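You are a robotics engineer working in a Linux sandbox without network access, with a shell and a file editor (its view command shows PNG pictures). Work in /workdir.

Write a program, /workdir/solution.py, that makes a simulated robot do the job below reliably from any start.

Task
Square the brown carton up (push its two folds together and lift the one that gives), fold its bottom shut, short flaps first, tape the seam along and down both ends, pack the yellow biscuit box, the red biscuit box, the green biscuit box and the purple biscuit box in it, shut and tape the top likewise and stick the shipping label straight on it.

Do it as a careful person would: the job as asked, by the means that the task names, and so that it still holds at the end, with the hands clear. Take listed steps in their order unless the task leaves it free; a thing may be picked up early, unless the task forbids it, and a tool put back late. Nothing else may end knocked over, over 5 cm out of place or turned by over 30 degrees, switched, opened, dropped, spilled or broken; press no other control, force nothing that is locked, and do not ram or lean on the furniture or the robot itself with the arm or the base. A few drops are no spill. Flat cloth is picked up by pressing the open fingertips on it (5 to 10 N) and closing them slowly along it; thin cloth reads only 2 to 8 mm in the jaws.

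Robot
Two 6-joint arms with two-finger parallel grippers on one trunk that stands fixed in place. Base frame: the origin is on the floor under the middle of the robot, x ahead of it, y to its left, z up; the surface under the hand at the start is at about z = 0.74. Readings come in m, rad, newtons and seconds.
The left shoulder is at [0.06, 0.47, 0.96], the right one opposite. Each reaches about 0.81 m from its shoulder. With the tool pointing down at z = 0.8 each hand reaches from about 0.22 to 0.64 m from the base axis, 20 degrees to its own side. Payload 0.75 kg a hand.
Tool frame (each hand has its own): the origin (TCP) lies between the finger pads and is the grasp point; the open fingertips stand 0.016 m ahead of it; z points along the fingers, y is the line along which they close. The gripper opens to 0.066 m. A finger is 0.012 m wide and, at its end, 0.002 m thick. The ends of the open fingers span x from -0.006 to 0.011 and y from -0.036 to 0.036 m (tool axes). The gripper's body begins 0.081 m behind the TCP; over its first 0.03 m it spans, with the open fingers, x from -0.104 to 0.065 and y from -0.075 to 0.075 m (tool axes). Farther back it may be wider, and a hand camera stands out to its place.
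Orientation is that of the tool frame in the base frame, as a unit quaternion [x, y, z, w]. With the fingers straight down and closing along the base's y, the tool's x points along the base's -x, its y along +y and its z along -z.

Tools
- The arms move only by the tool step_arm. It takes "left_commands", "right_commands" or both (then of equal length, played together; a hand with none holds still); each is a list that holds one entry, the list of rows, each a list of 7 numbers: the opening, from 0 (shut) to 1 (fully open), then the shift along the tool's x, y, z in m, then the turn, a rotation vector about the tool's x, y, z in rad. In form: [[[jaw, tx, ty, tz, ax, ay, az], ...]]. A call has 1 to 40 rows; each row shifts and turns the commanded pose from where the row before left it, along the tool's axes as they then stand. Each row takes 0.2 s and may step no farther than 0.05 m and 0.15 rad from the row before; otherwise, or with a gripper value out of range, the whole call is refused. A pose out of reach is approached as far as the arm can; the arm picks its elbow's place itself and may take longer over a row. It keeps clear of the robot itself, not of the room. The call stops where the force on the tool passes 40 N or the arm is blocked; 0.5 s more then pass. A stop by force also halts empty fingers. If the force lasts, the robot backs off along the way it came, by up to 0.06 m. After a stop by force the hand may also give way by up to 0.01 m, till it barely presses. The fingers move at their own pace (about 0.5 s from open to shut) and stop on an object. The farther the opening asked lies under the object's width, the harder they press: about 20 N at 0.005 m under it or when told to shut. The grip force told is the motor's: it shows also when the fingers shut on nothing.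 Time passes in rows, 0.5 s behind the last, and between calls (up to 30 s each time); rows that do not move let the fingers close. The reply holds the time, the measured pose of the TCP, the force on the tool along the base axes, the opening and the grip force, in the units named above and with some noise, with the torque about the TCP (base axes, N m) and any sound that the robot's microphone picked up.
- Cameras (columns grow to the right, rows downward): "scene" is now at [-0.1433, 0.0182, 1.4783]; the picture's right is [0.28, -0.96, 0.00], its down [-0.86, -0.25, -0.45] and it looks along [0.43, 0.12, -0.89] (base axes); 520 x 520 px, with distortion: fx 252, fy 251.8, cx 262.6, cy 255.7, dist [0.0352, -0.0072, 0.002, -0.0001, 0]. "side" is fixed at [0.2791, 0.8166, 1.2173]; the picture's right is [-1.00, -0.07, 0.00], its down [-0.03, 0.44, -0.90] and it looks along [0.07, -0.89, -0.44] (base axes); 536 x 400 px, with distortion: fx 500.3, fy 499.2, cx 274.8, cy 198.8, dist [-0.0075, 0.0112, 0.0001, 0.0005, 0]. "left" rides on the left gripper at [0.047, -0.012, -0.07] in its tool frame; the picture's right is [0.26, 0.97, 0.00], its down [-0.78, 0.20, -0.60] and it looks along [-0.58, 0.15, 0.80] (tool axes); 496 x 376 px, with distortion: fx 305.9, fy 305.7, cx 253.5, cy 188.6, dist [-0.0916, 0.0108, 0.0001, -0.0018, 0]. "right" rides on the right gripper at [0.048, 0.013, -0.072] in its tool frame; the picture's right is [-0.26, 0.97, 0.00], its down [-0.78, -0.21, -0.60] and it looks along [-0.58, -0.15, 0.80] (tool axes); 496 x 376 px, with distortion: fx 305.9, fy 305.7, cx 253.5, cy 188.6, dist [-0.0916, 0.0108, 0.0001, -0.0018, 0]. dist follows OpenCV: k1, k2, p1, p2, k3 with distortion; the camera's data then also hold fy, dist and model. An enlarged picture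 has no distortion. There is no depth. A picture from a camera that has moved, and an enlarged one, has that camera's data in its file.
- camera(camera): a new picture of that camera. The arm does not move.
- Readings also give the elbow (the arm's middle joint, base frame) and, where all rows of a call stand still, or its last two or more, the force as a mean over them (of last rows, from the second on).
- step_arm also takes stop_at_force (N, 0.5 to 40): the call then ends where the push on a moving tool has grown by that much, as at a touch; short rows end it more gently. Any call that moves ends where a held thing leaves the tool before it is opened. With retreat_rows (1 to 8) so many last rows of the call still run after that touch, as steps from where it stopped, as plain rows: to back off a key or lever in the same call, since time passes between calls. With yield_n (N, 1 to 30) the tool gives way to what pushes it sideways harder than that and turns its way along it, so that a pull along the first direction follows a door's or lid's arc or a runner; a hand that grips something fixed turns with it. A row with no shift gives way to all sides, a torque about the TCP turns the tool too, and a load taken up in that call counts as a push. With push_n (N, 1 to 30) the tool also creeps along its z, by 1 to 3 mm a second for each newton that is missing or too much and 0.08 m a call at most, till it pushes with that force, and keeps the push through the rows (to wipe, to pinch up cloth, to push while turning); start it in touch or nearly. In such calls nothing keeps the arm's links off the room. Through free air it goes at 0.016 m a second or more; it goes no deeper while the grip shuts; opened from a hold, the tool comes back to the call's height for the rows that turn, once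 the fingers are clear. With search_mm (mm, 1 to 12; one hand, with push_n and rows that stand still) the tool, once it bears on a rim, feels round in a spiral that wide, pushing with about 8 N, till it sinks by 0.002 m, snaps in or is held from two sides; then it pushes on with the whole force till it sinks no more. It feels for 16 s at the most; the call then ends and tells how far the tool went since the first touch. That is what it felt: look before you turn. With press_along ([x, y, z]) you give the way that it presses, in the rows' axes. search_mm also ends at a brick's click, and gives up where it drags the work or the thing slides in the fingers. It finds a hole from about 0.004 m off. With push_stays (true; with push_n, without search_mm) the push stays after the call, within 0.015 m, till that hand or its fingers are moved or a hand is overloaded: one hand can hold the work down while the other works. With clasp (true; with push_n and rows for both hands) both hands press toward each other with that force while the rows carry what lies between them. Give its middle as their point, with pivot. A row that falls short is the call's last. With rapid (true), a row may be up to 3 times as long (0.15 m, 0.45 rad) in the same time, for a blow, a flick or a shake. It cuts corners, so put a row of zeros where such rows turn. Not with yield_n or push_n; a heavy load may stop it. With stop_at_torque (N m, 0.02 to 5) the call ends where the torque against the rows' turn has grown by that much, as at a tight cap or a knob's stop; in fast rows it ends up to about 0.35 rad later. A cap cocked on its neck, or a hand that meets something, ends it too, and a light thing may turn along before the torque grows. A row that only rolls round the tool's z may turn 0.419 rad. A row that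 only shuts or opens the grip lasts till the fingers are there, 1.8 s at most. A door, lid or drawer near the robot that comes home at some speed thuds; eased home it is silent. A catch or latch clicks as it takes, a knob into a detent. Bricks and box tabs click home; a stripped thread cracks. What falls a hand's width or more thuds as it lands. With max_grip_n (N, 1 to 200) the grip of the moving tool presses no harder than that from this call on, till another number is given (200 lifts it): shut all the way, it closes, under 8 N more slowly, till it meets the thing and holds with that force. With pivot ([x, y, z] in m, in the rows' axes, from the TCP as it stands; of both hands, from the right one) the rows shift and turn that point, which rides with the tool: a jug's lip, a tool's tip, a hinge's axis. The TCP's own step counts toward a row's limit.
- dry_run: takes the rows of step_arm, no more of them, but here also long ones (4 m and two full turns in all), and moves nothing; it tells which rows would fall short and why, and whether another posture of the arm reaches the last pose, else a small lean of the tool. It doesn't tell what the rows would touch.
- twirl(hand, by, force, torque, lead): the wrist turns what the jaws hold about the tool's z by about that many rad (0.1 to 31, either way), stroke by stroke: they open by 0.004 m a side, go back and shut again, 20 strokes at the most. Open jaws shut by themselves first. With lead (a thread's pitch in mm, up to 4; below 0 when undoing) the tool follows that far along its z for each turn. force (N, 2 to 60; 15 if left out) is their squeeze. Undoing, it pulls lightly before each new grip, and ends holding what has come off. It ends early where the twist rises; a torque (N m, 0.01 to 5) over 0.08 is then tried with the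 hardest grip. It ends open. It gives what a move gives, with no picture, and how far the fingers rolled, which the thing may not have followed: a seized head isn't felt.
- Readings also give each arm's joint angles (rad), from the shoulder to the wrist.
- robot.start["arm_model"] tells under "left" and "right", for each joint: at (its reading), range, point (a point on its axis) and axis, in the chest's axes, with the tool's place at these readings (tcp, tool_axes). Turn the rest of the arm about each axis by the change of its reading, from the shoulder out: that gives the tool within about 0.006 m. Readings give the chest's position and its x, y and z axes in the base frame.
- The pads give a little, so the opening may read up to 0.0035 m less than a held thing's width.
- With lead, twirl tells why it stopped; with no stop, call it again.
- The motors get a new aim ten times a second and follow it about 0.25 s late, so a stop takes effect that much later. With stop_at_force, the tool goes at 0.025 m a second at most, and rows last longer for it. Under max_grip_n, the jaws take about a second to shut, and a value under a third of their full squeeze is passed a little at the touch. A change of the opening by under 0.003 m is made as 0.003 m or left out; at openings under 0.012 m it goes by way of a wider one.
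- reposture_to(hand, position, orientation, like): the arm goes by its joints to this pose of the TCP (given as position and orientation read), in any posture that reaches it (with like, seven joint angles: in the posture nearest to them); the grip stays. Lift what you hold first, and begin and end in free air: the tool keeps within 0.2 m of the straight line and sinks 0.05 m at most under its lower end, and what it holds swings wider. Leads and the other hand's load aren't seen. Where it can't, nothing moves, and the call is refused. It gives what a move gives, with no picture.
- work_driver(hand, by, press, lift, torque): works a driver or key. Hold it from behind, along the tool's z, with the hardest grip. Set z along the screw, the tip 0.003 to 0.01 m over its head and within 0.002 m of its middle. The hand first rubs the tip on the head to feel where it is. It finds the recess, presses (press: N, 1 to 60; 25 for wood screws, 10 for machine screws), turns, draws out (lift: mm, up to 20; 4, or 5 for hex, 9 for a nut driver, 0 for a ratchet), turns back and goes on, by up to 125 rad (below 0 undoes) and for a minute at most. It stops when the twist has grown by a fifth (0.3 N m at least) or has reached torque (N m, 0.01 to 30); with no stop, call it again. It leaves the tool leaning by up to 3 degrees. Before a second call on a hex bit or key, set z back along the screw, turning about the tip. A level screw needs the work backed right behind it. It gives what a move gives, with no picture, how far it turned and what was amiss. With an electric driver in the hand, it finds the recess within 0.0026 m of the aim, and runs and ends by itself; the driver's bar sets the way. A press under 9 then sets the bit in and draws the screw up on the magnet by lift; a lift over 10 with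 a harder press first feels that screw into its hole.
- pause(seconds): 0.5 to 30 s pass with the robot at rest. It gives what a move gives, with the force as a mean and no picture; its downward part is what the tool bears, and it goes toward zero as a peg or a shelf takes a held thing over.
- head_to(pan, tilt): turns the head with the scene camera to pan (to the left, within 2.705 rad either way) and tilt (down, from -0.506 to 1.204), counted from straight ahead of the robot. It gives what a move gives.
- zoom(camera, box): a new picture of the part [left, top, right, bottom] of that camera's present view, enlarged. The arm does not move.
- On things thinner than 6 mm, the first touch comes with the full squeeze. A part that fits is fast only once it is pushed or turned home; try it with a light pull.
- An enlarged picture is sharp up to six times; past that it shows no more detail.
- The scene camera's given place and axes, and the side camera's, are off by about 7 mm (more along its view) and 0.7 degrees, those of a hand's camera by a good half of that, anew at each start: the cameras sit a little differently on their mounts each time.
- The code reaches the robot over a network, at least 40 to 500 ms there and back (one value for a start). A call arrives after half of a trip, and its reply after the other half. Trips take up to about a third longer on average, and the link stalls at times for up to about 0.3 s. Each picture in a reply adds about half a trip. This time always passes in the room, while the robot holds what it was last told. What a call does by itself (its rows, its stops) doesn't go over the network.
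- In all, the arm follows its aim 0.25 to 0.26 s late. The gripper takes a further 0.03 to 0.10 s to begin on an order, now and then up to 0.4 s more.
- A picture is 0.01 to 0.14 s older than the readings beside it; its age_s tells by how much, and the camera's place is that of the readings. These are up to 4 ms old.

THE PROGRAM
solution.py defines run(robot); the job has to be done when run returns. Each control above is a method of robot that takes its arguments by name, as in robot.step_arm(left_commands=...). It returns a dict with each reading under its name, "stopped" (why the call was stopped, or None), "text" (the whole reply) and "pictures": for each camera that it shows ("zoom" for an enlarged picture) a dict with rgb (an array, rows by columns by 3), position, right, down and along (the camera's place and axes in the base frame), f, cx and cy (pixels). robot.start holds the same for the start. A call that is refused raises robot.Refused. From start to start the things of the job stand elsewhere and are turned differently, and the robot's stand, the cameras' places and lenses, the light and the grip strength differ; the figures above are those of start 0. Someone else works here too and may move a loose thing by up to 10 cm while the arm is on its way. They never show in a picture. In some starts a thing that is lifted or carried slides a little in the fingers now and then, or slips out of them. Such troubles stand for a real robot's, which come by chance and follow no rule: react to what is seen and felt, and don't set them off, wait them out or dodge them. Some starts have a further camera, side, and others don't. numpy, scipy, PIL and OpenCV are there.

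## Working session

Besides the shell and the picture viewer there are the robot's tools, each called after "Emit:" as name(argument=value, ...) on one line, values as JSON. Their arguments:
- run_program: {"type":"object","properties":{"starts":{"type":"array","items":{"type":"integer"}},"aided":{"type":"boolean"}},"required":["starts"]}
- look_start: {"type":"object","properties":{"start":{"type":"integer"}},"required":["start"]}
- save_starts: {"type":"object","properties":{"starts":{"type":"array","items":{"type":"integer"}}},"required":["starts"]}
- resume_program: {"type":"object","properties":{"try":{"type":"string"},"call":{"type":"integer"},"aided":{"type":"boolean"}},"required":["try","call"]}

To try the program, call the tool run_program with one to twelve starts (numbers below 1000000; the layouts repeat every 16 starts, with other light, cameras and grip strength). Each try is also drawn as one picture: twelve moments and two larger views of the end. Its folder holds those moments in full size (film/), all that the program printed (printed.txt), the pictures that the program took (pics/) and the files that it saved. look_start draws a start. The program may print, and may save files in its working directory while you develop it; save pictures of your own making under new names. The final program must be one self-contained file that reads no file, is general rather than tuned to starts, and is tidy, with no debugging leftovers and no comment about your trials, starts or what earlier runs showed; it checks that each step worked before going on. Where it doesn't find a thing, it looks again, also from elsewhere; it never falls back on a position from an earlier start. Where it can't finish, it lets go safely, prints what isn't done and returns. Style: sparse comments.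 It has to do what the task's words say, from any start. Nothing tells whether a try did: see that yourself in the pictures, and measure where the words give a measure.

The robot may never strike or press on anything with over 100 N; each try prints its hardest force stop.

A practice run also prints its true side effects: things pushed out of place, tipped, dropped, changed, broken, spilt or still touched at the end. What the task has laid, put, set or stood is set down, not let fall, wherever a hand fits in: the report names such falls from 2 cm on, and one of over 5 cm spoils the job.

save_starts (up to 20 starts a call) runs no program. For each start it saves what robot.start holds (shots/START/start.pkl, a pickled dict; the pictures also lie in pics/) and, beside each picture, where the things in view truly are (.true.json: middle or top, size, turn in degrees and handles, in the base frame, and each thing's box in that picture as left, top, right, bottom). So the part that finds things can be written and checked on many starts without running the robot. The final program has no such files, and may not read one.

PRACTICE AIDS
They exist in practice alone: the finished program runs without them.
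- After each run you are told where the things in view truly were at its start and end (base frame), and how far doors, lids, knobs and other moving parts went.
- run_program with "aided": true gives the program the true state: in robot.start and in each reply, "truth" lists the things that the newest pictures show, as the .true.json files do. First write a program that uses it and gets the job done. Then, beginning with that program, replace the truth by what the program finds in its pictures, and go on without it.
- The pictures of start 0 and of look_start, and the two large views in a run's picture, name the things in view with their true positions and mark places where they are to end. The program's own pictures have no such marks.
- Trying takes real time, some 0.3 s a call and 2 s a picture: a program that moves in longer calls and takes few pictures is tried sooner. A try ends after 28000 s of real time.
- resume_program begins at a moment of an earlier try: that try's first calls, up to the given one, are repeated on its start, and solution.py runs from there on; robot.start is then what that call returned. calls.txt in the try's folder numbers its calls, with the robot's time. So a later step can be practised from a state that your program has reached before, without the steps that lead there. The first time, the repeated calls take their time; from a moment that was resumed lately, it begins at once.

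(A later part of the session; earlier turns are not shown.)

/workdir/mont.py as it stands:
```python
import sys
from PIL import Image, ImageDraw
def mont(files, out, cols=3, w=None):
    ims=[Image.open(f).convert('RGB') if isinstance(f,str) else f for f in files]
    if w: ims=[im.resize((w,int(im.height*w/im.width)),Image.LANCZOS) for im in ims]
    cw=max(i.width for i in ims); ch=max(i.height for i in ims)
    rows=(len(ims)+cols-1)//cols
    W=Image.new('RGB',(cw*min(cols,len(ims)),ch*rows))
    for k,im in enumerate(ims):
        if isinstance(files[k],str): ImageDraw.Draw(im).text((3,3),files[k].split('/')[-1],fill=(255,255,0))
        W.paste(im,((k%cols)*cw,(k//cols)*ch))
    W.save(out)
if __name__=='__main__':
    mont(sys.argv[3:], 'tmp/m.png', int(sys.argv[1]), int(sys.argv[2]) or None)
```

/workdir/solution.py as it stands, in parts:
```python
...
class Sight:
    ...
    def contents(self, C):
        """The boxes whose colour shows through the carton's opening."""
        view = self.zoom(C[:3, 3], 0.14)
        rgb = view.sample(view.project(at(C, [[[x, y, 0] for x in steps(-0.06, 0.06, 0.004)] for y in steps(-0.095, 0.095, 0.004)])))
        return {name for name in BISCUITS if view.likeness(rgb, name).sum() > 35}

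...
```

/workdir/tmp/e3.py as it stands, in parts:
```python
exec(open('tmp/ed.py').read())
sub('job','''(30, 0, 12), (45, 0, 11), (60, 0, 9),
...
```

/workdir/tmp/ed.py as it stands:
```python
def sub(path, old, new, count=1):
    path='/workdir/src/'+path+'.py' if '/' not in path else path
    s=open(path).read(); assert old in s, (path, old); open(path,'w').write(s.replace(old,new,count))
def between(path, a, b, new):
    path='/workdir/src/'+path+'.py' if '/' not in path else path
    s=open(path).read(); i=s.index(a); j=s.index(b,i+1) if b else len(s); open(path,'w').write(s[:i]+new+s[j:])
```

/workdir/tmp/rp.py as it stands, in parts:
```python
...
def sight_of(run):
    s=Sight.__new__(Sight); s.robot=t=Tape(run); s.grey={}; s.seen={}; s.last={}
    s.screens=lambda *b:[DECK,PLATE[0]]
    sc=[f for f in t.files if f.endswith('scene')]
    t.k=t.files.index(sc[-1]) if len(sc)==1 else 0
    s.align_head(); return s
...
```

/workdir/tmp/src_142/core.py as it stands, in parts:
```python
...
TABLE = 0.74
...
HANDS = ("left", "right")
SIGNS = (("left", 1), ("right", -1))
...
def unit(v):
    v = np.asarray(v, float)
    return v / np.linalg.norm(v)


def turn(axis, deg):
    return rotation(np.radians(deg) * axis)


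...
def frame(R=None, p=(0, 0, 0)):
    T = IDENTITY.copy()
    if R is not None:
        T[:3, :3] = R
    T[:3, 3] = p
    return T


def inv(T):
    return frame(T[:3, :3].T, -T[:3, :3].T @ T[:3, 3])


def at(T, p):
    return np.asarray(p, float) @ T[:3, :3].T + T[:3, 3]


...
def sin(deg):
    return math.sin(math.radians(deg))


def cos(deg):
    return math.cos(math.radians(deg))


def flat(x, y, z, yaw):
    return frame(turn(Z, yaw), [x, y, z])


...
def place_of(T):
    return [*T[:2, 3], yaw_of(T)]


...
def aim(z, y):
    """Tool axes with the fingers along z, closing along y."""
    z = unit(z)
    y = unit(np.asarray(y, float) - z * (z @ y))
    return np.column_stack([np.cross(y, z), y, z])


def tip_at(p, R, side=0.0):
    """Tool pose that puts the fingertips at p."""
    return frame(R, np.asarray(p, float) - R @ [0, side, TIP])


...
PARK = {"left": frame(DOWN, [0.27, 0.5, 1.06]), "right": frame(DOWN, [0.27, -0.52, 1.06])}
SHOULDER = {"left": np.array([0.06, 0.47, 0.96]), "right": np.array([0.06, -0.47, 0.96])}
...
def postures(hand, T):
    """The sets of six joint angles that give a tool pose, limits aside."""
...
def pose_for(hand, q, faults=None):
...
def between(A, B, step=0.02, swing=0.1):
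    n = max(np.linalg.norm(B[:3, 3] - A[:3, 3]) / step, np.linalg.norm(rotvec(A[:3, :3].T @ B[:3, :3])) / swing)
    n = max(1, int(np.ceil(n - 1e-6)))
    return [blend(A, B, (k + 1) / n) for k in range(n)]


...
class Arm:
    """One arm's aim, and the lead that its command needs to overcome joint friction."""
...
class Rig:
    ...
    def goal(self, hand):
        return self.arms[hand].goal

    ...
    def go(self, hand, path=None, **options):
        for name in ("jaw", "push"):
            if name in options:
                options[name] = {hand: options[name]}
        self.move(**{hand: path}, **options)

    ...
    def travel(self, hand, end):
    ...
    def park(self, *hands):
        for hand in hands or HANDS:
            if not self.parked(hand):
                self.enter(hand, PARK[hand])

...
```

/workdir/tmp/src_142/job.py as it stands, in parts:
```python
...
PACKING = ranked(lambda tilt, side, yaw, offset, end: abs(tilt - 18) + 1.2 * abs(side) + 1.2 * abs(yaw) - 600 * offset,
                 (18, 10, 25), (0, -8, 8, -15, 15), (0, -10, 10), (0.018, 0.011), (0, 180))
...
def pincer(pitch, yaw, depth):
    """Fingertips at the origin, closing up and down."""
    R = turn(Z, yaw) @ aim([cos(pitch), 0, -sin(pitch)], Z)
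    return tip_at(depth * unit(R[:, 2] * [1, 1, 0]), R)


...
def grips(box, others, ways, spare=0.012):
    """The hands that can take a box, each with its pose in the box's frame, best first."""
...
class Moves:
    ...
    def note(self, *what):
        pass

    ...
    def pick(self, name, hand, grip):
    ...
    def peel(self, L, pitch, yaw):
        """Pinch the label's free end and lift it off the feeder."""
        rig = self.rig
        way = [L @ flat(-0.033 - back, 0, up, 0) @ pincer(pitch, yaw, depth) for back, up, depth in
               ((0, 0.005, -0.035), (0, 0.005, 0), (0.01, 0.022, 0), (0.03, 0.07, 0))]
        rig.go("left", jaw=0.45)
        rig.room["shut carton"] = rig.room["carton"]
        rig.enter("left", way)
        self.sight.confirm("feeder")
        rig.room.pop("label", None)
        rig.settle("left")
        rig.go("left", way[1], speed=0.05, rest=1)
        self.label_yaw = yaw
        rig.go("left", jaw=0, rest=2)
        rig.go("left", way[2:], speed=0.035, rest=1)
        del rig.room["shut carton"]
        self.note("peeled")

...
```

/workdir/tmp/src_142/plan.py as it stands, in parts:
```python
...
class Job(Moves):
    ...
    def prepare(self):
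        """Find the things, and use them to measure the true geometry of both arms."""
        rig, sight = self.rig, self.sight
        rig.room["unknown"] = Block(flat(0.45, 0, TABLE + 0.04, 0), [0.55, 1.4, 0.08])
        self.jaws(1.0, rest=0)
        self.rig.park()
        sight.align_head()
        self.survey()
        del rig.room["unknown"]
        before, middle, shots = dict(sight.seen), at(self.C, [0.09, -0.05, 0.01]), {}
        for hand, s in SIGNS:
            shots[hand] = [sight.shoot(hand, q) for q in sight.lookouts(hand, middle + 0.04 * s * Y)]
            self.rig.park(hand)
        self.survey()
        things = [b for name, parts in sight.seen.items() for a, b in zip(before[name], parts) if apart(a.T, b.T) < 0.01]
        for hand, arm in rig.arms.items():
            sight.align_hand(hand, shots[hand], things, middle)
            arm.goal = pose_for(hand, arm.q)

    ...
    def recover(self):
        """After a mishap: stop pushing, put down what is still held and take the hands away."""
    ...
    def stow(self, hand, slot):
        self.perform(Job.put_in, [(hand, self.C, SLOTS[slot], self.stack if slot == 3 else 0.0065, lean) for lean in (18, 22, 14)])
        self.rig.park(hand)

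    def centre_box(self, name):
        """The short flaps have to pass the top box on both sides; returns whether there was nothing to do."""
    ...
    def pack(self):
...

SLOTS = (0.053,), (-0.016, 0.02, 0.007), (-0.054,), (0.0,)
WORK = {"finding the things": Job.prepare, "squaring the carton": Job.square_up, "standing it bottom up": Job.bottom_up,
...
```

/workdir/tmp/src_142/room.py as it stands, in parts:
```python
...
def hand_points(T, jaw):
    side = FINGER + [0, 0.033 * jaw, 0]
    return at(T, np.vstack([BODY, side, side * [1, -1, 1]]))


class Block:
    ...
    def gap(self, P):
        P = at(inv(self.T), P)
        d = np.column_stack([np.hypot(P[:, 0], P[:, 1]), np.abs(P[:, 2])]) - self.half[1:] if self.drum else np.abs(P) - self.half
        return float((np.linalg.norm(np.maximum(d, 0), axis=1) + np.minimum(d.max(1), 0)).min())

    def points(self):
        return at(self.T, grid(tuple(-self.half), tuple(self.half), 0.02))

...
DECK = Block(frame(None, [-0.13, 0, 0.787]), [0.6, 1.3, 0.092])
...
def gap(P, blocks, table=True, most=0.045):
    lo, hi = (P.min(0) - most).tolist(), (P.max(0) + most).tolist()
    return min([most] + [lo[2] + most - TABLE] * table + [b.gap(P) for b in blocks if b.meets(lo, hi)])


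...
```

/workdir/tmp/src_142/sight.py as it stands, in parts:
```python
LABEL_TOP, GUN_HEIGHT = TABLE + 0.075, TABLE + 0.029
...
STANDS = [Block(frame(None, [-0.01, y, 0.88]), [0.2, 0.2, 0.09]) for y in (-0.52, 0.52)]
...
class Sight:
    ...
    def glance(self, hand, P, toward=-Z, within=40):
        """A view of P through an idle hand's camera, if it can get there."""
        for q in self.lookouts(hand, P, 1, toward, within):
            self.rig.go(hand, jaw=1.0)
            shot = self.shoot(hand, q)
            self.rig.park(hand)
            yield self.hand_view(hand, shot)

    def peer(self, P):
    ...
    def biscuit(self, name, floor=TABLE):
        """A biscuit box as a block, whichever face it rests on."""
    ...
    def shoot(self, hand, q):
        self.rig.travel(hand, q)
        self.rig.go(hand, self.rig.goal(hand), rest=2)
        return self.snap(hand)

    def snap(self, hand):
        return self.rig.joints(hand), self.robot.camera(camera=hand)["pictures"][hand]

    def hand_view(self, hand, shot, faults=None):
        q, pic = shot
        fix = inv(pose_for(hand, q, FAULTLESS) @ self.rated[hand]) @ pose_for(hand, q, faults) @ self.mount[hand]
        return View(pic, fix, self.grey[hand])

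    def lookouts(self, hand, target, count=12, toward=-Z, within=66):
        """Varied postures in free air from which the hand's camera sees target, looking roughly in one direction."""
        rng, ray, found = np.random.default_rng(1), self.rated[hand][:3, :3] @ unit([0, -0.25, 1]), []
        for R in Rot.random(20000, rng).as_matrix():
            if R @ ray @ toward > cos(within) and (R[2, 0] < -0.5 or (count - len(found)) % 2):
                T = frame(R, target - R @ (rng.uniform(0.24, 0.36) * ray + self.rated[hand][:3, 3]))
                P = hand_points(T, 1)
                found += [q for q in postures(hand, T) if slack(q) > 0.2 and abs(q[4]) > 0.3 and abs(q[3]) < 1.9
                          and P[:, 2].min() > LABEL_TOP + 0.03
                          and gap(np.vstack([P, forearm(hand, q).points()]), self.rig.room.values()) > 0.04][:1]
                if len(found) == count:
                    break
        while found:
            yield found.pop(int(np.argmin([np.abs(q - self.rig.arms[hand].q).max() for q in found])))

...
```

View /workdir/tmp/m.png

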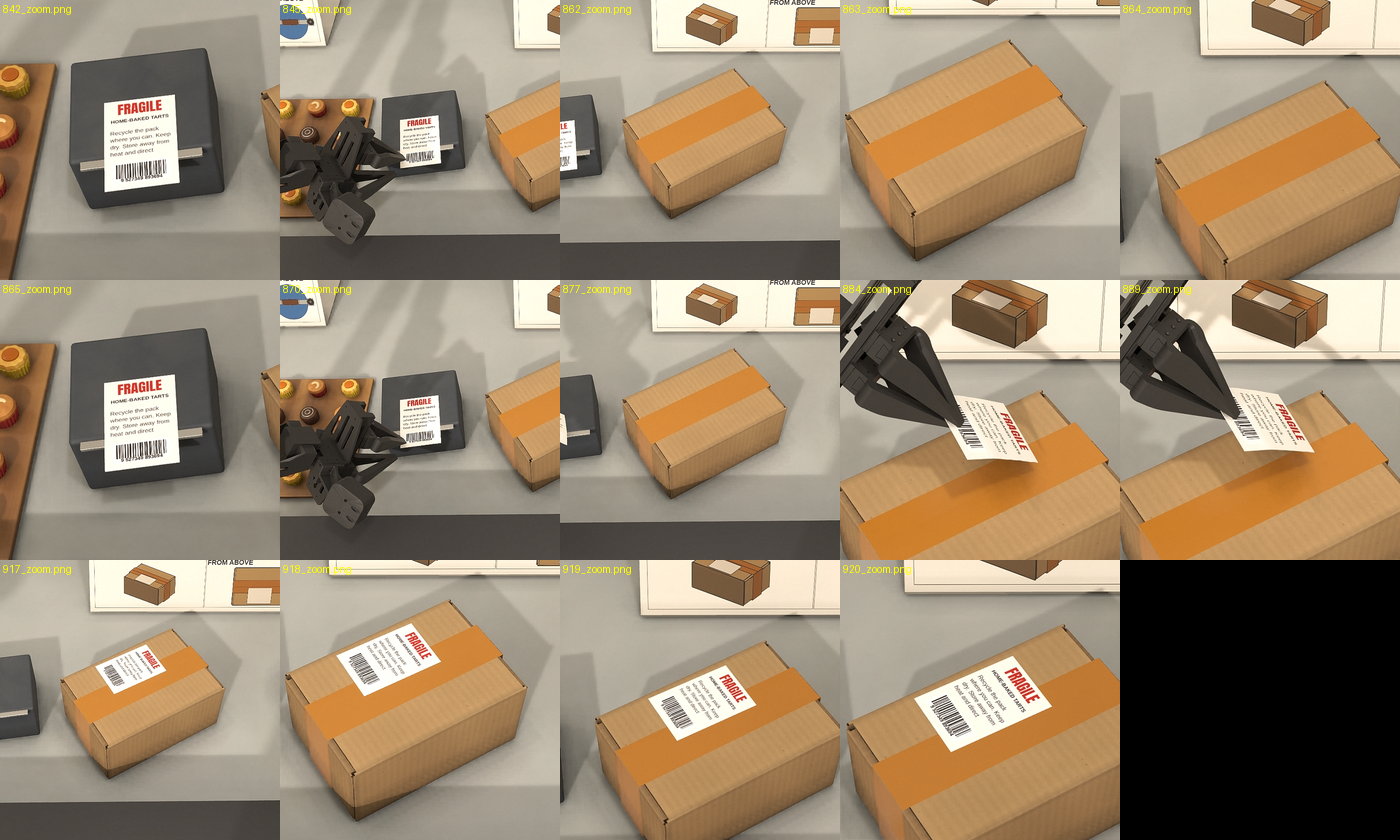

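```bash
cd /workdir && sed -n '776,816p' runs/142_start134/calls.txt | awk '{printf "%s:%s:%s ", $1,$2,$4}'; echo; python3 mont.py 2 600 runs/142_start134/pics/845_zoom.png runs/142_start134/pics/870_zoom.png; sed -n 431,454p solution.py; sed -n 573,641p solution.py; sed -n 865,870p solution.py; grep -n "^DECK\|^BODY\|^HAND \|^HAND=" -A3 solution.py
```

```text
776:1707.8:camera 777:1713.1:step_arm 778:1713.4:zoom 779:1714.2:zoom 780:1714.6:zoom 781:1715.1:zoom 782:1717.9:step_arm 783:1724.9:step_arm 784:1725.2:zoom 785:1726.7:step_arm 786:1727.8:step_arm 787:1729.0:step_arm 788:1730.5:step_arm 789:1731.9:step_arm 790:1733.5:step_arm 791:1734.9:step_arm 792:1736.7:step_arm 793:1738.4:step_arm 794:1740.2:step_arm 795:1741.8:step_arm 796:1744.8:step_arm 797:1746.2:reposture_to 798:1750.8:step_arm 799:1752.6:step_arm 800:1752.9:zoom 801:1753.8:zoom 802:1754.2:zoom 803:1754.7:zoom 804:1757.2:step_arm 805:1762.2:step_arm 806:1763.6:reposture_to 807:1766.0:step_arm 808:1766.3:zoom 809:1767.7:step_arm 810:1768.9:step_arm 811:1770.1:step_arm 812:1771.9:step_arm 813:1773.5:step_arm 814:1776.7:step_arm 815:1777.0:zoom 816:1778.8:pause 
def grid(lo, hi, step=0.012):
    axes = [np.linspace(a, b, 2 + int((b - a) / step)) for a, b in zip(lo, hi)]
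    P = np.stack(np.meshgrid(*axes), -1).reshape(-1, 3)
    return P[(np.isclose(P, lo) | np.isclose(P, hi)).sum(1) >= 1]


def finger_corners(s):
    """Cross-section of the +y finger, shut, at s behind its tip."""
    t = min(s, 0.065)
    return [(x, y, TIP - s) for x in (-0.003 - 0.34 * t, 0.01 + 0.29 * t) for y in (0.087 * t, 0.0015 + 0.36 * t)]


FINGER = np.array([p for s in np.arange(0, 0.091, 0.009) for p in finger_corners(s)])
BODY = np.vstack([grid(*b) for b in (((-0.018, -0.075, -0.101), (0.018, 0.075, -0.076)),
                                     ((0.035, -0.027, -0.097), (0.063, 0.027, -0.072)),
                                     ((-0.112, -0.025, -0.134), (-0.03, 0.025, -0.091)),
                                     ((-0.035, -0.03, -0.23), (0.035, 0.03, -0.101)))])


def hand_points(T, jaw):
    side = FINGER + [0, 0.033 * jaw, 0]
    return at(T, np.vstack([BODY, side, side * [1, -1, 1]]))


class Rehearsal(Rig):
    """Goes through moves in thought, and rates them 1 if they leave enough room, else less."""

    def __init__(self, rig, floor):
        self.reply, self.keep_awake = rig.reply, rig.keep_awake
        self.keep_awake()
        self.room, self.load, self.arms = dict(rig.room), dict(rig.load), copy.deepcopy(rig.arms)
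        self.rating, self.floor = 1.0, floor
        self.in_the_way, self.swept = set(), [np.zeros((0, 3))]

    def rate(self, value, what):
        self.rating = min(self.rating, value)
        if self.rating <= self.floor:
            raise Failed(f"no room: {what}")

    def clear(self, P, what, spare, deck):
        self.swept.append(P[P[:, 2] < TABLE + 0.05])
        lo, hi = (P.min(0) - 0.02).tolist(), (P.max(0) + 0.02).tolist()
        for name, block in self.room.items():
            if name != "carton" and (deck or name != "deck") and block.meets(lo, hi):
                rating = block.gap(P) / (deck if name == "deck" else spare)
                if name not in BISCUITS:
                    self.rate(rating, f"{what} and {name}")
                elif rating < 0.7:
                    self.in_the_way.add(name)

    def fits(self, block):
        flat_lying = block.half[2] < 0.01
        self.clear(block.points(), "carton", 0.008, 0 if flat_lying else 0.014)

    def play(self, steps, pushes):
        rows = list(zip(*steps.values()))
        for poses in rows:
            for hand, T in zip(steps, poses):
                arm = self.arms[hand]
                change = np.abs(T - arm.goal)
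                if max(change[:, 3].max() / 0.01, change.max() / 0.08) > (1e-4 if poses is rows[-1] else 1):
                    q = joints_for(hand, T, arm.q)
                    if slack(q) < 0 or np.abs(q - arm.q).max() > 0.7:
                        raise Failed(f"the {hand} hand cannot reach {np.round(T[:3, 3], 2)}")
                    self.rate(min(slack(q) / 0.05, (abs(q[4]) - 0.08) / 0.08), f"{hand} joints")
                    arm.goal, arm.q = T, q
                    self.inspect(hand)
        for hand in steps:
            if pushes[hand][-1].any():
                self.check_command(hand, yielding(hand, self.arms[hand].q, pushes[hand][-1]))
            self.arms[hand].push = pushes[hand][-1]

    def check_command(self, hand, lead=0.0):
        """The robot keeps clear of itself by the commanded pose, which is not the true one."""
        arm = self.arms[hand]
        P = hand_points(pose_for(hand, arm.q + lead, FAULTLESS), arm.jaw)
        self.rate((gap(P, [DECK], False, 0.002) + 0.005) / 0.007, f"{hand} command and deck")

    def inspect(self, hand):
        arm = self.arms[hand]
        body, loads = at(arm.goal, BODY), [at(arm.goal, block.points()) for block in self.load[hand]]
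        self.clear(hand_points(arm.goal, arm.jaw), f"{hand} hand", 0.012, 0.02 - 0.006 * (arm.goal[2, 3] < 0.85))
        self.rate((body[:, 2].min() - TABLE) / 0.015, f"{hand} hand and table")
        if body[:, 2].min() < 0.86:
            self.check_command(hand)
        for P in loads:
            self.clear(P, f"{hand} load", 0.012, 0.02)
        if np.linalg.norm(arm.goal[:3, 3] - self.goal(OTHER[hand])[:3, 3]) < 0.4:
            self.rate(gap(np.vstack([body, *loads]), self.blocks(OTHER[hand])[1:], False, 0.012) / 0.01, "the two arms")

    def travel(self, hand, end):
        self.arms[hand].rebase(pose_for(hand, end), end)
        self.inspect(hand)
def feeder_parts(x, y, yaw):
    L = flat(x, y, LABEL_TOP, yaw)
    return [Block(L, LABEL, "white"), part(L, [0.043, 0, -0.038], [0.108, 0.118, 0.074], "dark"),
            part(L, [-0.016, 0, -0.002], [0.01, 0.1, 0.002])]


444:BODY = np.vstack([grid(*b) for b in (((-0.018, -0.075, -0.101), (0.018, 0.075, -0.076)),
445-                                     ((0.035, -0.027, -0.097), (0.063, 0.027, -0.072)),
446-                                     ((-0.112, -0.025, -0.134), (-0.03, 0.025, -0.091)),
447-                                     ((-0.035, -0.03, -0.23), (0.035, 0.03, -0.101)))])
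--
505:DECK = Block(frame(None, [-0.13, 0, 0.787]), [0.6, 1.3, 0.092])
506:HAND = [Block(frame(None, p), size) for p, size in (([0.003, 0, -0.03], [0.04, 0.09, 0.092]),
507-                                                    ([0, 0, -0.089], [0.036, 0.15, 0.025]),
508-                                                    ([0.045, 0, -0.085], [0.036, 0.054, 0.025]),
509-                                                    ([-0.07, 0, -0.113], [0.084, 0.05, 0.043]),
```

View /workdir/tmp/m.png

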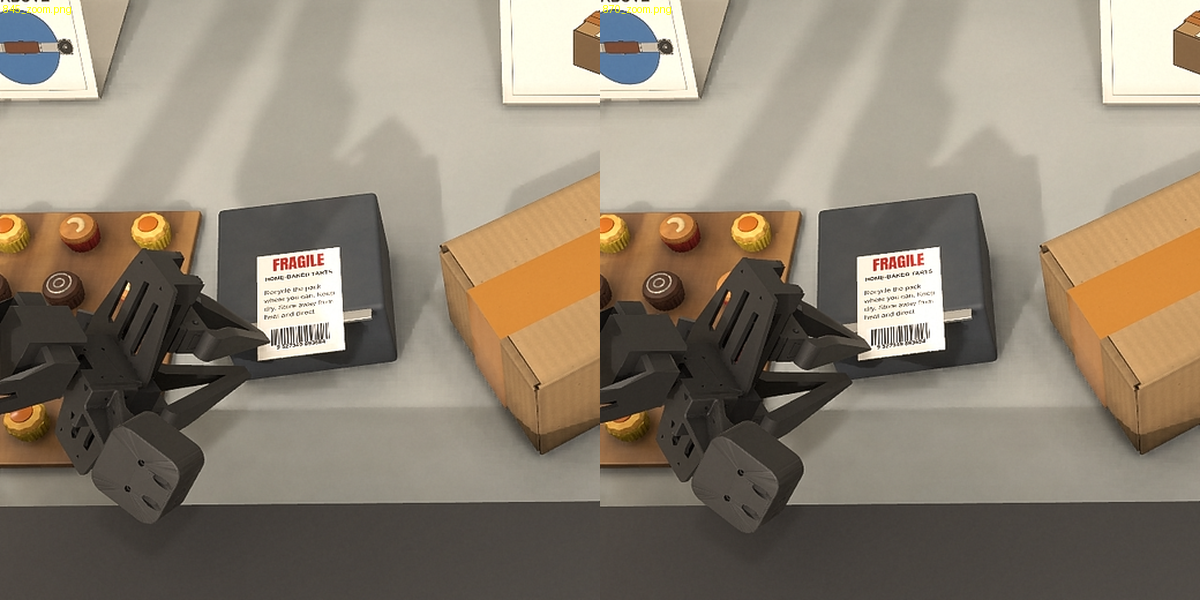

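```bash
cd /workdir && grep -n "def shoot" -A8 src/sight.py; grep -n "shoot\|glance" src/*.py; grep -n "def centre_box" -A16 src/plan.py; grep -n "centre_box" src/*.py; cat > tmp/q7.py <<'EOF'
exec(open('tmp/rp.py').read())
s=sight_of('142_start139')
class R: pass
s.rig=R(); s.rig.room={'deck':DECK}; s.rig.arms={h:Arm(h) for h in HANDS}; s.rig.arms['right'].q=postures('right',PARK['right'])[0]
import json
def camT(p): return frame(np.column_stack([p['right'],p['down'],p['along']]),p['position'])
s.rated={'right':frame(np.column_stack([unit([-0.26,0.97,0]),unit([-0.78,-0.21,-0.6]),unit([-0.58,-0.15,0.8])]),[0.048,0.013,-0.072])}
for yaw in (-13,):
  C=flat(0.316,-0.116,TABLE,yaw)
  for dx in (-0.01,0,0.01):
    m=at(C,[0.09+dx,-0.05,0.01])-0.04*Y
    for q in s.lookouts('right',m):
        T=pose_for('right',q); P=hand_points(T,1)
        if T[0,3]<0.24: print(np.round(T[:3,3],2),np.round(q,2),'stand %.3f deck %.3f sh %.3f'%(gap(P,STANDS,False,0.3),gap(P,[DECK],False,.3),np.linalg.norm(P-SHOULDER['right'],axis=1).min()))
    print()
EOF
python3 tmp/q7.py
```

```text
359:    def shoot(self, hand, q):
360-        self.rig.travel(hand, q)
361-        self.rig.go(hand, self.rig.goal(hand), rest=2)
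362-        return self.snap(hand)
363-
364-    def snap(self, hand):
365-        return self.rig.joints(hand), self.robot.camera(camera=hand)["pictures"][hand]
366-
367-    def hand_view(self, hand, shot, faults=None):
src/plan.py:35:            shots[hand] = [sight.shoot(hand, q) for q in sight.lookouts(hand, middle + 0.04 * s * Y)]
src/sight.py:165:    def glance(self, hand, P, toward=-Z, within=40):
src/sight.py:169:            shot = self.shoot(hand, q)
src/sight.py:176:                yield from self.glance(hand, P)
src/sight.py:308:            gaps += [f"{hand} end" for view in self.glance(hand, at(C, wall[0]), unit(-s * C[:3, 1] - 0.6 * Z), 22) if bare(view, wall)]
src/sight.py:359:    def shoot(self, hand, q):
361:    def centre_box(self, name):
362-        """The short flaps have to pass the top box on both sides; returns whether there was nothing to do."""
363-        self.sight.last[name][:3] = place_of(self.C)
364-        try:
365-            box = self.sight.biscuit(name, TABLE + self.stack)
366-        except Failed:
367-            return True
368-        self.note("top box", inv(self.C) @ box.T, np.abs(at(inv(self.C), box.points())[:, 1]).max())
369-        if np.abs(at(inv(self.C), box.points())[:, 1]).max() > 0.033:
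370-            for hand, grip in grips(box, self.sight.seen["carton"], PACKING, 0.004):
371-                self.pick(name, hand, grip)
372-                self.stow(hand, 3)
373-                return False
374-        del self.rig.room[name], self.sight.seen[name]
375-        return True
376-
377-    def pack(self):
src/plan.py:361:    def centre_box(self, name):
src/plan.py:411:                return any(self.centre_box(self.top) for _ in range(3))
[ 0.19 -0.31  0.92] [ 1.2  -0.8   2.81 -0.52  0.69  1.12] stand 0.048 deck 0.071 sh 0.092
[ 0.17 -0.25  0.91] [ 1.85 -0.29  2.85 -1.43  1.01 -2.04] stand 0.018 deck 0.043 sh 0.073
[ 0.23 -0.12  0.91] [ 1.36  0.32  1.76 -0.52  1.3   1.96] stand 0.269 deck 0.074 sh 0.321
[ 0.21 -0.14  0.91] [ 1.43  0.21  1.95 -0.59  1.2   1.96] stand 0.232 deck 0.063 sh 0.284

[ 0.2  -0.32  0.92] [ 1.1  -0.79  2.81 -0.46  0.64  0.99] stand 0.051 deck 0.072 sh 0.096
[ 0.18 -0.26  0.91] [ 1.79 -0.31  2.86 -1.48  0.97 -2.04] stand 0.025 deck 0.043 sh 0.077
[ 0.22 -0.15  0.91] [ 1.41  0.21  1.95 -0.6   1.19  1.94] stand 0.232 deck 0.069 sh 0.284

[ 0.22 -0.31  0.91] [ 0.94 -0.68  2.8  -0.4   0.48  0.83] stand 0.063 deck 0.070 sh 0.113
[ 0.19 -0.26  0.91] [ 1.72 -0.33  2.88 -1.54  0.93 -2.05] stand 0.033 deck 0.045 sh 0.082
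[ 0.23 -0.15  0.91] [ 1.38  0.21  1.96 -0.6   1.18  1.92] stand 0.232 deck 0.075 sh 0.285
```

```bash
cd /workdir && python3 - <<'EOF'
exec(open('tmp/ed.py').read())
between('sight','    def shoot(self, hand, q):','    def snap(self, hand):','''    def shoot(self, hand, lookouts):
        """Pictures from those of the postures that the arm gets to."""
        shots = []
        for q in lookouts:
            with suppress(Failed):
                self.rig.travel(hand, q)
                self.rig.go(hand, self.rig.goal(hand), rest=2)
                shots.append(self.snap(hand))
        self.rig.park(hand)
        return shots

''')
sub('sight','''        for q in self.lookouts(hand, P, 1, toward, within):
            self.rig.go(hand, jaw=1.0)
            shot = self.shoot(hand, q)
            self.rig.park(hand)
            yield self.hand_view(hand, shot)
''','''        self.rig.go(hand, jaw=1.0)
        return [self.hand_view(hand, shot) for shot in self.shoot(hand, self.lookouts(hand, P, 1, toward, within))]
''')
sub('sight','''                          and P[:, 2].min() > LABEL_TOP + 0.03
''','''                          and P[:, 2].min() > LABEL_TOP + 0.03 and np.linalg.norm(P - SHOULDER[hand], axis=1).min() > 0.13
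''')
sub('plan','''        before, middle, shots = dict(sight.seen), at(self.C, [0.09, -0.05, 0.01]), {}
        for hand, s in SIGNS:
            shots[hand] = [sight.shoot(hand, q) for q in sight.lookouts(hand, middle + 0.04 * s * Y)]
            self.rig.park(hand)
''','''        before, middle = dict(sight.seen), at(self.C, [0.09, -0.05, 0.01])
        shots = {hand: sight.shoot(hand, sight.lookouts(hand, middle + 0.04 * s * Y)) for hand, s in SIGNS}
''')
between('plan','    def centre_box(self, name):','    def pack(self):','''    def centre_box(self, name):
        """Leave the short flaps room to pass the top box on both sides, if it can be taken again."""
        for _ in range(3):
            self.sight.last[name][:3] = place_of(self.C)
            try:
                box = self.sight.biscuit(name, TABLE + self.stack)
            except Failed:
                break
            self.note("top box", inv(self.C) @ box.T, np.abs(at(inv(self.C), box.points())[:, 1]).max())
            off = np.abs(at(inv(self.C), box.points())[:, 1]).max() > 0.033
            hand, grip = next(grips(box, self.sight.seen["carton"], PACKING * int(off), 0.004), (None, None))
            if not hand:
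                break
            try:
                self.pick(name, hand, grip)
            except Failed:
                self.recover()
            else:
                self.stow(hand, 3)
        self.rig.room.pop(name, None)
        self.sight.seen.pop(name, None)

''')
sub('plan','return any(self.centre_box(self.top) for _ in range(3))','return self.centre_box(self.top)')
sub('plan','(-0.054,), (0.0,)','(-0.054,), (0.002,)')
sub('job','''    """Fingertips at the origin, closing up and down."""
    R = turn(Z, yaw) @ aim([cos(pitch), 0, -sin(pitch)], Z)
    return tip_at(depth * unit(R[:, 2] * [1, 1, 0]), R)''','''    """Fingertips closing up and down at the origin, or a little short of it when they come from one side."""
    R = turn(Z, yaw) @ aim([cos(pitch), 0, -sin(pitch)], Z)
    return tip_at(depth * unit(R[:, 2] * [1, 1, 0]) - 0.004 * abs(sin(yaw)) * X, R)''')
sub('job','''        rig.go("left", way[1], speed=0.05, rest=1)
        self.label_yaw''','''        rig.go("left", way[1], speed=0.02, rest=1)
        self.label_yaw''')
EOF
grep -n "pincer" src/*.py; sed -n '/^def ranked/,/^def frame/p' src/core.py; sed -n '/def put_down/,/def draw_box/p' src/job.py | head -5; sed -n '/def recover/,/def around/p' src/plan.py | tail -12
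```

```text
src/job.py:67:def pincer(pitch, yaw, depth):
src/job.py:729:        way = [L @ flat(-0.033 - back, 0, up, 0) @ pincer(pitch, yaw, depth) for back, up, depth in
src/job.py:752:            T = hanging(aimed, rise, up) @ frame(turn(Y, slope - rise), [-0.033, 0, 0]) @ pincer(0, yaw, 0)
def ranked(cost, *options):
    return sorted(product(*options), key=lambda choice: cost(*choice))


def frame(R=None, p=(0, 0, 0)):
    def put_down(self, hand, T):
        """Set the held box down with the hand at T."""
        rig, (box,) = self.rig, self.rig.load[hand]
        way = descent(shifted(T, 0.002 * Z))
        rig.enter(hand, way)
                with suppress(Failed):
                    rig.go(hand, shifted(rig.goal(hand), away), speed=0.08)
        for hand in 2 * sorted(HANDS, key=lambda h: not rig.load[h]):
            with suppress(Failed):
                if rig.load[hand] and rig.load[hand][0].colour:
                    self.put_down(hand, self.taken_at)
                elif rig.load[hand]:
                    rig.enter(hand, carrying(SWING))
                    self.put_gun_back()
                rig.park(hand)

    def around(self, *but):
```

```bash
cd /workdir && python3 - <<'EOF'
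exec(open('tmp/ed.py').read())
sub('plan','''            off = np.abs(at(inv(self.C), box.points())[:, 1]).max() > 0.033
            hand, grip = next(grips(box, self.sight.seen["carton"], PACKING * int(off), 0.004), (None, None))
''','''            if np.abs(at(inv(self.C), box.points())[:, 1]).max() <= 0.033:
                break
            hand, grip = next(grips(box, self.sight.seen["carton"], PACKING, 0.004), (None, None))
''')
sub('plan','''                return self.centre_box(self.top)
''','''                self.centre_box(self.top)
                if self.top in self.sight.contents(C):
                    return
                self.packed = self.packed - {self.top}
''')
EOF
./F; diff tmp/final_142.py solution.py | grep -c '^[<>]'; awk 'length>140' solution.py | wc -l; grep -n "contents\|centre_box" tmp/off.py; sed -i 's/^\(.*\)centre_box\(.*\)$/\1centre_box\2/' tmp/off.py; time ./O 6 13 11 3 | cut -c1-330
```

```text
2505 lines 
71
0
27:Foresight.contents=lambda s,C: {n for n in BISCUITS if n not in s.rig.room}
== 6 square_up 0.65 L/table 21s | bottom_up 0.80 L/deck 0s | fold 1 1s | tape 1 1s | tip_over 0.89 L/label 0s | top_up 0.66 L/deck 0s | open_wide 1 0s | pack 1 green 1s | fold 0.45 Ljoints 22s | tape 0.55 Rload/label 1s | stick_label 0.88 L/feeder 1s | 
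== 13 aside yellow square_up 1 21s | bottom_up 0.92 L/deck 0s | fold 1 1s | tape 1 1s | tip_over 1 0s | top_up 0.92 L/deck 0s | open_wide 1 0s | pack 1 yellow red 1s | fold 1 1s | tape 1 1s | stick_label 1 0s | 
== 11 aside purple aside yellow square_up 0.90 Rjoints 61s | bottom_up 0.92 L/deck 0s | fold 1 1s | tape 0.83 Rload/deck 1s | tip_over 1 0s | top_up 0.92 L/deck 0s | open_wide 1 0s | pack 0.55 R/feeder 0s | fold 1 4s | tape 0.83 Rload/deck 1s | stick_label 0.91 L/carton 0s | 
== 3 square_up 1 8s | bottom_up 0.92 R/deck 0s | fold 1 1s | tape 1 2s | tip_over 1 0s | top_up 0.92 L/deck 0s | open_wide 1 0s | pack 1 red 0s | fold 0.91 L/feeder 1s | tape 1 1s | stick_label 1 0s | 
real	1m34.626s
user	2m35.814s
sys	0m0.275s
```

```bash
cd /workdir && cp solution.py tmp/final_143.py && rm -rf tmp/src_143 && cp -r src tmp/src_143
python3 sheet.py 142
```

```text
(no output)
```

Emit:
run_program(starts=[139,134,143,144,145,146,147,148,149,150,151,152])

```text
start 139: the program ran to its end; ended at 1920 s after 862 calls; force stops 0; side effects: none; picture: runs/143_start139/film.png
truly, at the start (base frame, m): brown carton middle [0.316, -0.116, 0.742], turned -103.0 degrees; yellow biscuit box middle [0.323, 0.062, 0.756], turned -27.0 degrees; brown carton inside top [0.278, -0.107, 0.811], turned -103.0 degrees; red biscuit box middle [0.526, -0.102, 0.756], turned -23.0 degrees; green biscuit box middle [0.531, -0.201, 0.756], turned -23.0 degrees; purple biscuit box middle [0.451, -0.306, 0.756], turned 47.0 degrees; shipping label middle [0.483, 0.1, 0.815], turned -83.0 degrees; label feeder middle [0.521, 0.105, 0.777], turned -83.0 degrees; cashew cookie middle [0.341, 0.237, 0.759], turned 4.0 degrees; brown carton left wall middle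 [0.324, -0.084, 0.748], turned to 2.0 degrees (shut 90.0, open 0.0); cashew cookie middle [0.399, 0.237, 0.759], turned 51.0 degrees; chocolate tart middle [0.283, 0.237, 0.759], turned -90.0 degrees; brown carton left bottom flap middle [0.249, -0.067, 0.748], turned to 0.0 degrees (shut 90.0, open 0.0); brown carton left top flap middle [0.398, -0.102, 0.748], turned to 0.0 degrees (shut 90.0, open 0.0); baked pineapple tart middle [0.457, 0.237, 0.759], turned -43.0 degrees; brown carton front bottom flap middle [0.238, -0.098, 0.742], turned to 0.0 degrees (shut 90.0, open 0.0)
truly, at the end (base frame, m): brown carton middle [0.433, 0.002, 0.787], turned -63.0 degrees; yellow biscuit box middle [0.36, 0.043, 0.764], turned -149.0 degrees; brown carton inside top [0.371, -0.029, 0.748], turned -63.0 degrees; red biscuit box middle [0.385, -0.013, 0.76], turned 26.0 degrees; green biscuit box middle [0.417, -0.074, 0.764], turned -158.0 degrees; purple biscuit box middle [0.385, -0.02, 0.793], turned 25.0 degrees; shipping label middle [0.398, -0.014, 0.835], turned -152.0 degrees; tiffin handle middle [0.32, 0.495, 0.769], turned -90.0 degrees; black thumb nut middle [0.25, 0.463, 0.749], turned -90.0 degrees; red tape gun middle [0.347, -0.444, 0.769], turned -16.0 degrees; cashew cookie middle [0.283, 0.353, 0.759], turned -90.0 degrees; baked pineapple tart middle [0.341, 0.353, 0.759], turned 51.0 degrees; yellow tiffin tier middle [0.295, 0.65, 0.755], turned 0.0 degrees; tiffin carrier base middle [0.44, 0.5, 0.803], turned -90.0 degrees; chocolate tart middle [0.399, 0.353, 0.759], turned 4.0 degrees; baked pineapple tart middle [0.283, 0.295, 0.759], turned 4.0 degrees
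truly, parts that move: brown carton left wall turns from 90 (shut) to 0 (open) degrees: 2 at the start, 2 to 135 on the way, 90.6 at the end; brown carton left bottom flap turns from 90 (shut) to 0 (open) degrees: 0 at the start, -1.7 to 141.7 on the way, 89.7 at the end; brown carton left top flap turns from 90 (shut) to 0 (open) degrees: 0 at the start, -0.9 to 134.7 on the way, 89.8 at the end; brown carton front bottom flap turns from 90 (shut) to 0 (open) degrees: 0 at the start, -0.7 to 90.4 on the way, 90 at the end; brown carton back top flap turns from 90 (shut) to 0 (open) degrees: 0 at the start, -1 to 90.4 on the way, 90.1 at the end; brown carton back wall turns from 90 (shut) to 0 (open) degrees: 178 at the start, 45 to 178 on the way, 89.4 at the end; brown carton front top flap turns from 90 (shut) to 0 (open) degrees: 0 at the start, -73.4 to 90.4 on the way, 90.1 at the end; brown carton back bottom flap turns from 90 (shut) to 0 (open) degrees: 0 at the start, -1.5 to 90.4 on the way, 90 at the end
Done.

start 134: the program ran to its end; ended at 1875 s after 859 calls; force stops 0; side effects: none; picture: runs/143_start134/film.png
truly, at the start (base frame, m): brown carton middle [0.367, -0.024, 0.742], turned -114.0 degrees; yellow biscuit box middle [0.523, 0.175, 0.756], turned 85.0 degrees; brown carton inside top [0.331, -0.008, 0.811], turned -114.0 degrees; red biscuit box middle [0.538, 0.074, 0.756], turned -81.0 degrees; green biscuit box middle [0.541, -0.07, 0.756], turned -31.0 degrees; purple biscuit box middle [0.534, -0.194, 0.756], turned -35.0 degrees; shipping label middle [0.345, 0.192, 0.815], turned -82.0 degrees; brown carton back wall middle [0.313, -0.147, 0.75], turned to 178.0 degrees (shut 90.0, open 0.0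); label feeder middle [0.382, 0.197, 0.777], turned -82.0 degrees; brown carton back top flap middle [0.386, -0.179, 0.75], turned to 0.0 degrees (shut 90.0, open 0.0); brown carton back bottom flap middle [0.239, -0.115, 0.75], turned to 0.0 degrees (shut 90.0, open 0.0); brown carton right bottom flap middle [0.23, -0.146, 0.744], turned to -0.0 degrees (shut 90.0, open 0.0); brown carton left wall middle [0.38, 0.006, 0.748], turned to 2.0 degrees (shut 90.0, open 0.0); brown carton front top flap middle [0.44, -0.056, 0.742], turned to 0.0 degrees (shut 90.0, open 0.0); brown carton front bottom flap middle [0.294, 0.009, 0.742], turned to 0.0 degrees (shut 90.0, open 0.0); brown carton left top flap middle [0.45, -0.024, 0.748], turned to 0.0 degrees (shut 90.0, open 0.0)
truly, at the end (base frame, m): brown carton middle [0.435, 0.004, 0.787], turned -60.0 degrees; yellow biscuit box middle [0.356, 0.041, 0.764], turned 31.0 degrees; brown carton inside top [0.375, -0.031, 0.748], turned -60.0 degrees; red biscuit box middle [0.389, -0.014, 0.76], turned 28.0 degrees; green biscuit box middle [0.421, -0.072, 0.764], turned -147.0 degrees; purple biscuit box middle [0.388, -0.023, 0.793], turned -153.0 degrees; shipping label middle [0.396, -0.013, 0.835], turned -152.0 degrees; cashew cookie middle [0.283, 0.453, 0.759], turned -90.0 degrees; tiffin handle middle [0.32, 0.595, 0.769], turned -90.0 degrees; baked pineapple tart middle [0.341, 0.453, 0.759], turned 51.0 degrees; black thumb nut middle [0.25, 0.563, 0.749], turned -90.0 degrees; baked pineapple tart middle [0.283, 0.395, 0.759], turned 4.0 degrees; chocolate tart middle [0.341, 0.395, 0.759], turned -43.0 degrees; chocolate tart middle [0.399, 0.453, 0.759], turned 4.0 degrees; chocolate tart middle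 [0.283, 0.337, 0.759], turned -90.0 degrees; chocolate tart middle [0.399, 0.395, 0.759], turned 51.0 degrees
truly, parts that move: brown carton back wall turns from 90 (shut) to 0 (open) degrees: 178 at the start, 45 to 178 on the way, 90.1 at the end; brown carton back top flap turns from 90 (shut) to 0 (open) degrees: 0 at the start, -0.6 to 90.4 on the way, 90.1 at the end; brown carton back bottom flap turns from 90 (shut) to 0 (open) degrees: 0 at the start, -0.8 to 90.4 on the way, 90 at the end; brown carton right bottom flap turns from 90 (shut) to 0 (open) degrees: -0 at the start, -0.5 to 141.4 on the way, 89.7 at the end; brown carton left wall turns from 90 (shut) to 0 (open) degrees: 2 at the start, 2 to 135 on the way, 89.9 at the end; brown carton front top flap turns from 90 (shut) to 0 (open) degrees: 0 at the start, -75.6 to 90.4 on the way, 90.2 at the end; brown carton front bottom flap turns from 90 (shut) to 0 (open) degrees: 0 at the start, -0.6 to 90.4 on the way, 90 at the end; brown carton left top flap turns from 90 (shut) to 0 (open) degrees: 0 at the start, -2.3 to 134.7 on the way, 89.8 at the end
While packing the boxes: the green box has been moved.
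Done.

start 143: the program ran to its end; ended at 1760 s after 813 calls; force stops 0; side effects: none; picture: runs/143_start143/film.png
truly, at the start (base frame, m): brown carton middle [0.287, 0.097, 0.742], turned -64.0 degrees; yellow biscuit box middle [0.284, 0.282, 0.756], turned -77.0 degrees; brown carton inside top [0.251, 0.08, 0.811], turned -64.0 degrees; red biscuit box middle [0.523, 0.06, 0.756], turned 114.0 degrees; green biscuit box middle [0.538, -0.086, 0.756], turned 123.0 degrees; purple biscuit box middle [0.477, 0.183, 0.756], turned 13.0 degrees; shipping label middle [0.493, 0.319, 0.815], turned -92.0 degrees; brown carton back wall middle [0.345, -0.024, 0.75], turned to 178.0 degrees (shut 90.0, open 0.0); brown carton back top flap middle [0.417, 0.01, 0.75], turned to 0.0 degrees (shut 90.0, open 0.0); brown carton back bottom flap middle [0.273, -0.059, 0.75], turned to 0.0 degrees (shut 90.0, open 0.0); cashew cookie middle [0.399, 0.437, 0.759], turned 51.0 degrees; cashew cookie middle [0.341, 0.437, 0.759], turned 4.0 degrees; brown carton front top flap middle [0.359, 0.132, 0.742], turned to 0.0 degrees (shut 90.0, open 0.0); brown carton left wall middle [0.273, 0.127, 0.748], turned to 2.0 degrees (shut 90.0, open 0.0); baked pineapple tart middle [0.457, 0.437, 0.759], turned -43.0 degrees; brown carton front bottom flap middle [0.215, 0.063, 0.742], turned to 0.0 degrees (shut 90.0, open 0.0)
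truly, at the end (base frame, m): brown carton middle [0.434, 0.0, 0.787], turned -62.0 degrees; yellow biscuit box middle [0.358, 0.036, 0.764], turned -150.0 degrees; brown carton inside top [0.373, -0.033, 0.748], turned -62.0 degrees; red biscuit box middle [0.387, -0.016, 0.76], turned -152.0 degrees; green biscuit box middle [0.42, -0.078, 0.764], turned 24.0 degrees; purple biscuit box middle [0.385, -0.021, 0.793], turned 27.0 degrees; shipping label middle [0.342, -0.047, 0.835], turned -151.0 degrees; baked pineapple tart middle [0.283, 0.495, 0.759], turned 4.0 degrees; cashew cookie middle [0.283, 0.553, 0.759], turned -90.0 degrees; chocolate tart middle [0.283, 0.437, 0.759], turned -90.0 degrees; chocolate tart middle [0.341, 0.495, 0.759], turned -43.0 degrees; baked pineapple tart middle [0.341, 0.553, 0.759], turned 51.0 degrees; cashew cookie middle [0.341, 0.437, 0.759], turned 4.0 degrees; chocolate tart middle [0.399, 0.495, 0.759], turned 51.0 degrees; tart board middle [0.37, 0.495, 0.744], turned -90.0 degrees; chocolate tart middle [0.399, 0.553, 0.759], turned 4.0 degrees
truly, parts that move: brown carton back wall turns from 90 (shut) to 0 (open) degrees: 178 at the start, 45 to 178 on the way, 89.8 at the end; brown carton back top flap turns from 90 (shut) to 0 (open) degrees: 0 at the start, -0.9 to 90.4 on the way, 90.3 at the end; brown carton back bottom flap turns from 90 (shut) to 0 (open) degrees: 0 at the start, 0 to 90.4 on the way, 90 at the end; brown carton front top flap turns from 90 (shut) to 0 (open) degrees: 0 at the start, -75.4 to 90.4 on the way, 90 at the end; brown carton left wall turns from 90 (shut) to 0 (open) degrees: 2 at the start, 2 to 135 on the way, 90.2 at the end; brown carton front bottom flap turns from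 90 (shut) to 0 (open) degrees: 0 at the start, -1 to 90.4 on the way, 90 at the end; brown carton left top flap turns from 90 (shut) to 0 (open) degrees: 0 at the start, -1 to 134.6 on the way, 90 at the end; brown carton left bottom flap turns from 90 (shut) to 0 (open) degrees: 0 at the start, -1.6 to 142.2 on the way, 89.7 at the end
Done.

start 144: the program ran to its end; ended at 2085 s after 898 calls; force stops 0; side effects: none; picture: runs/143_start144/film.png
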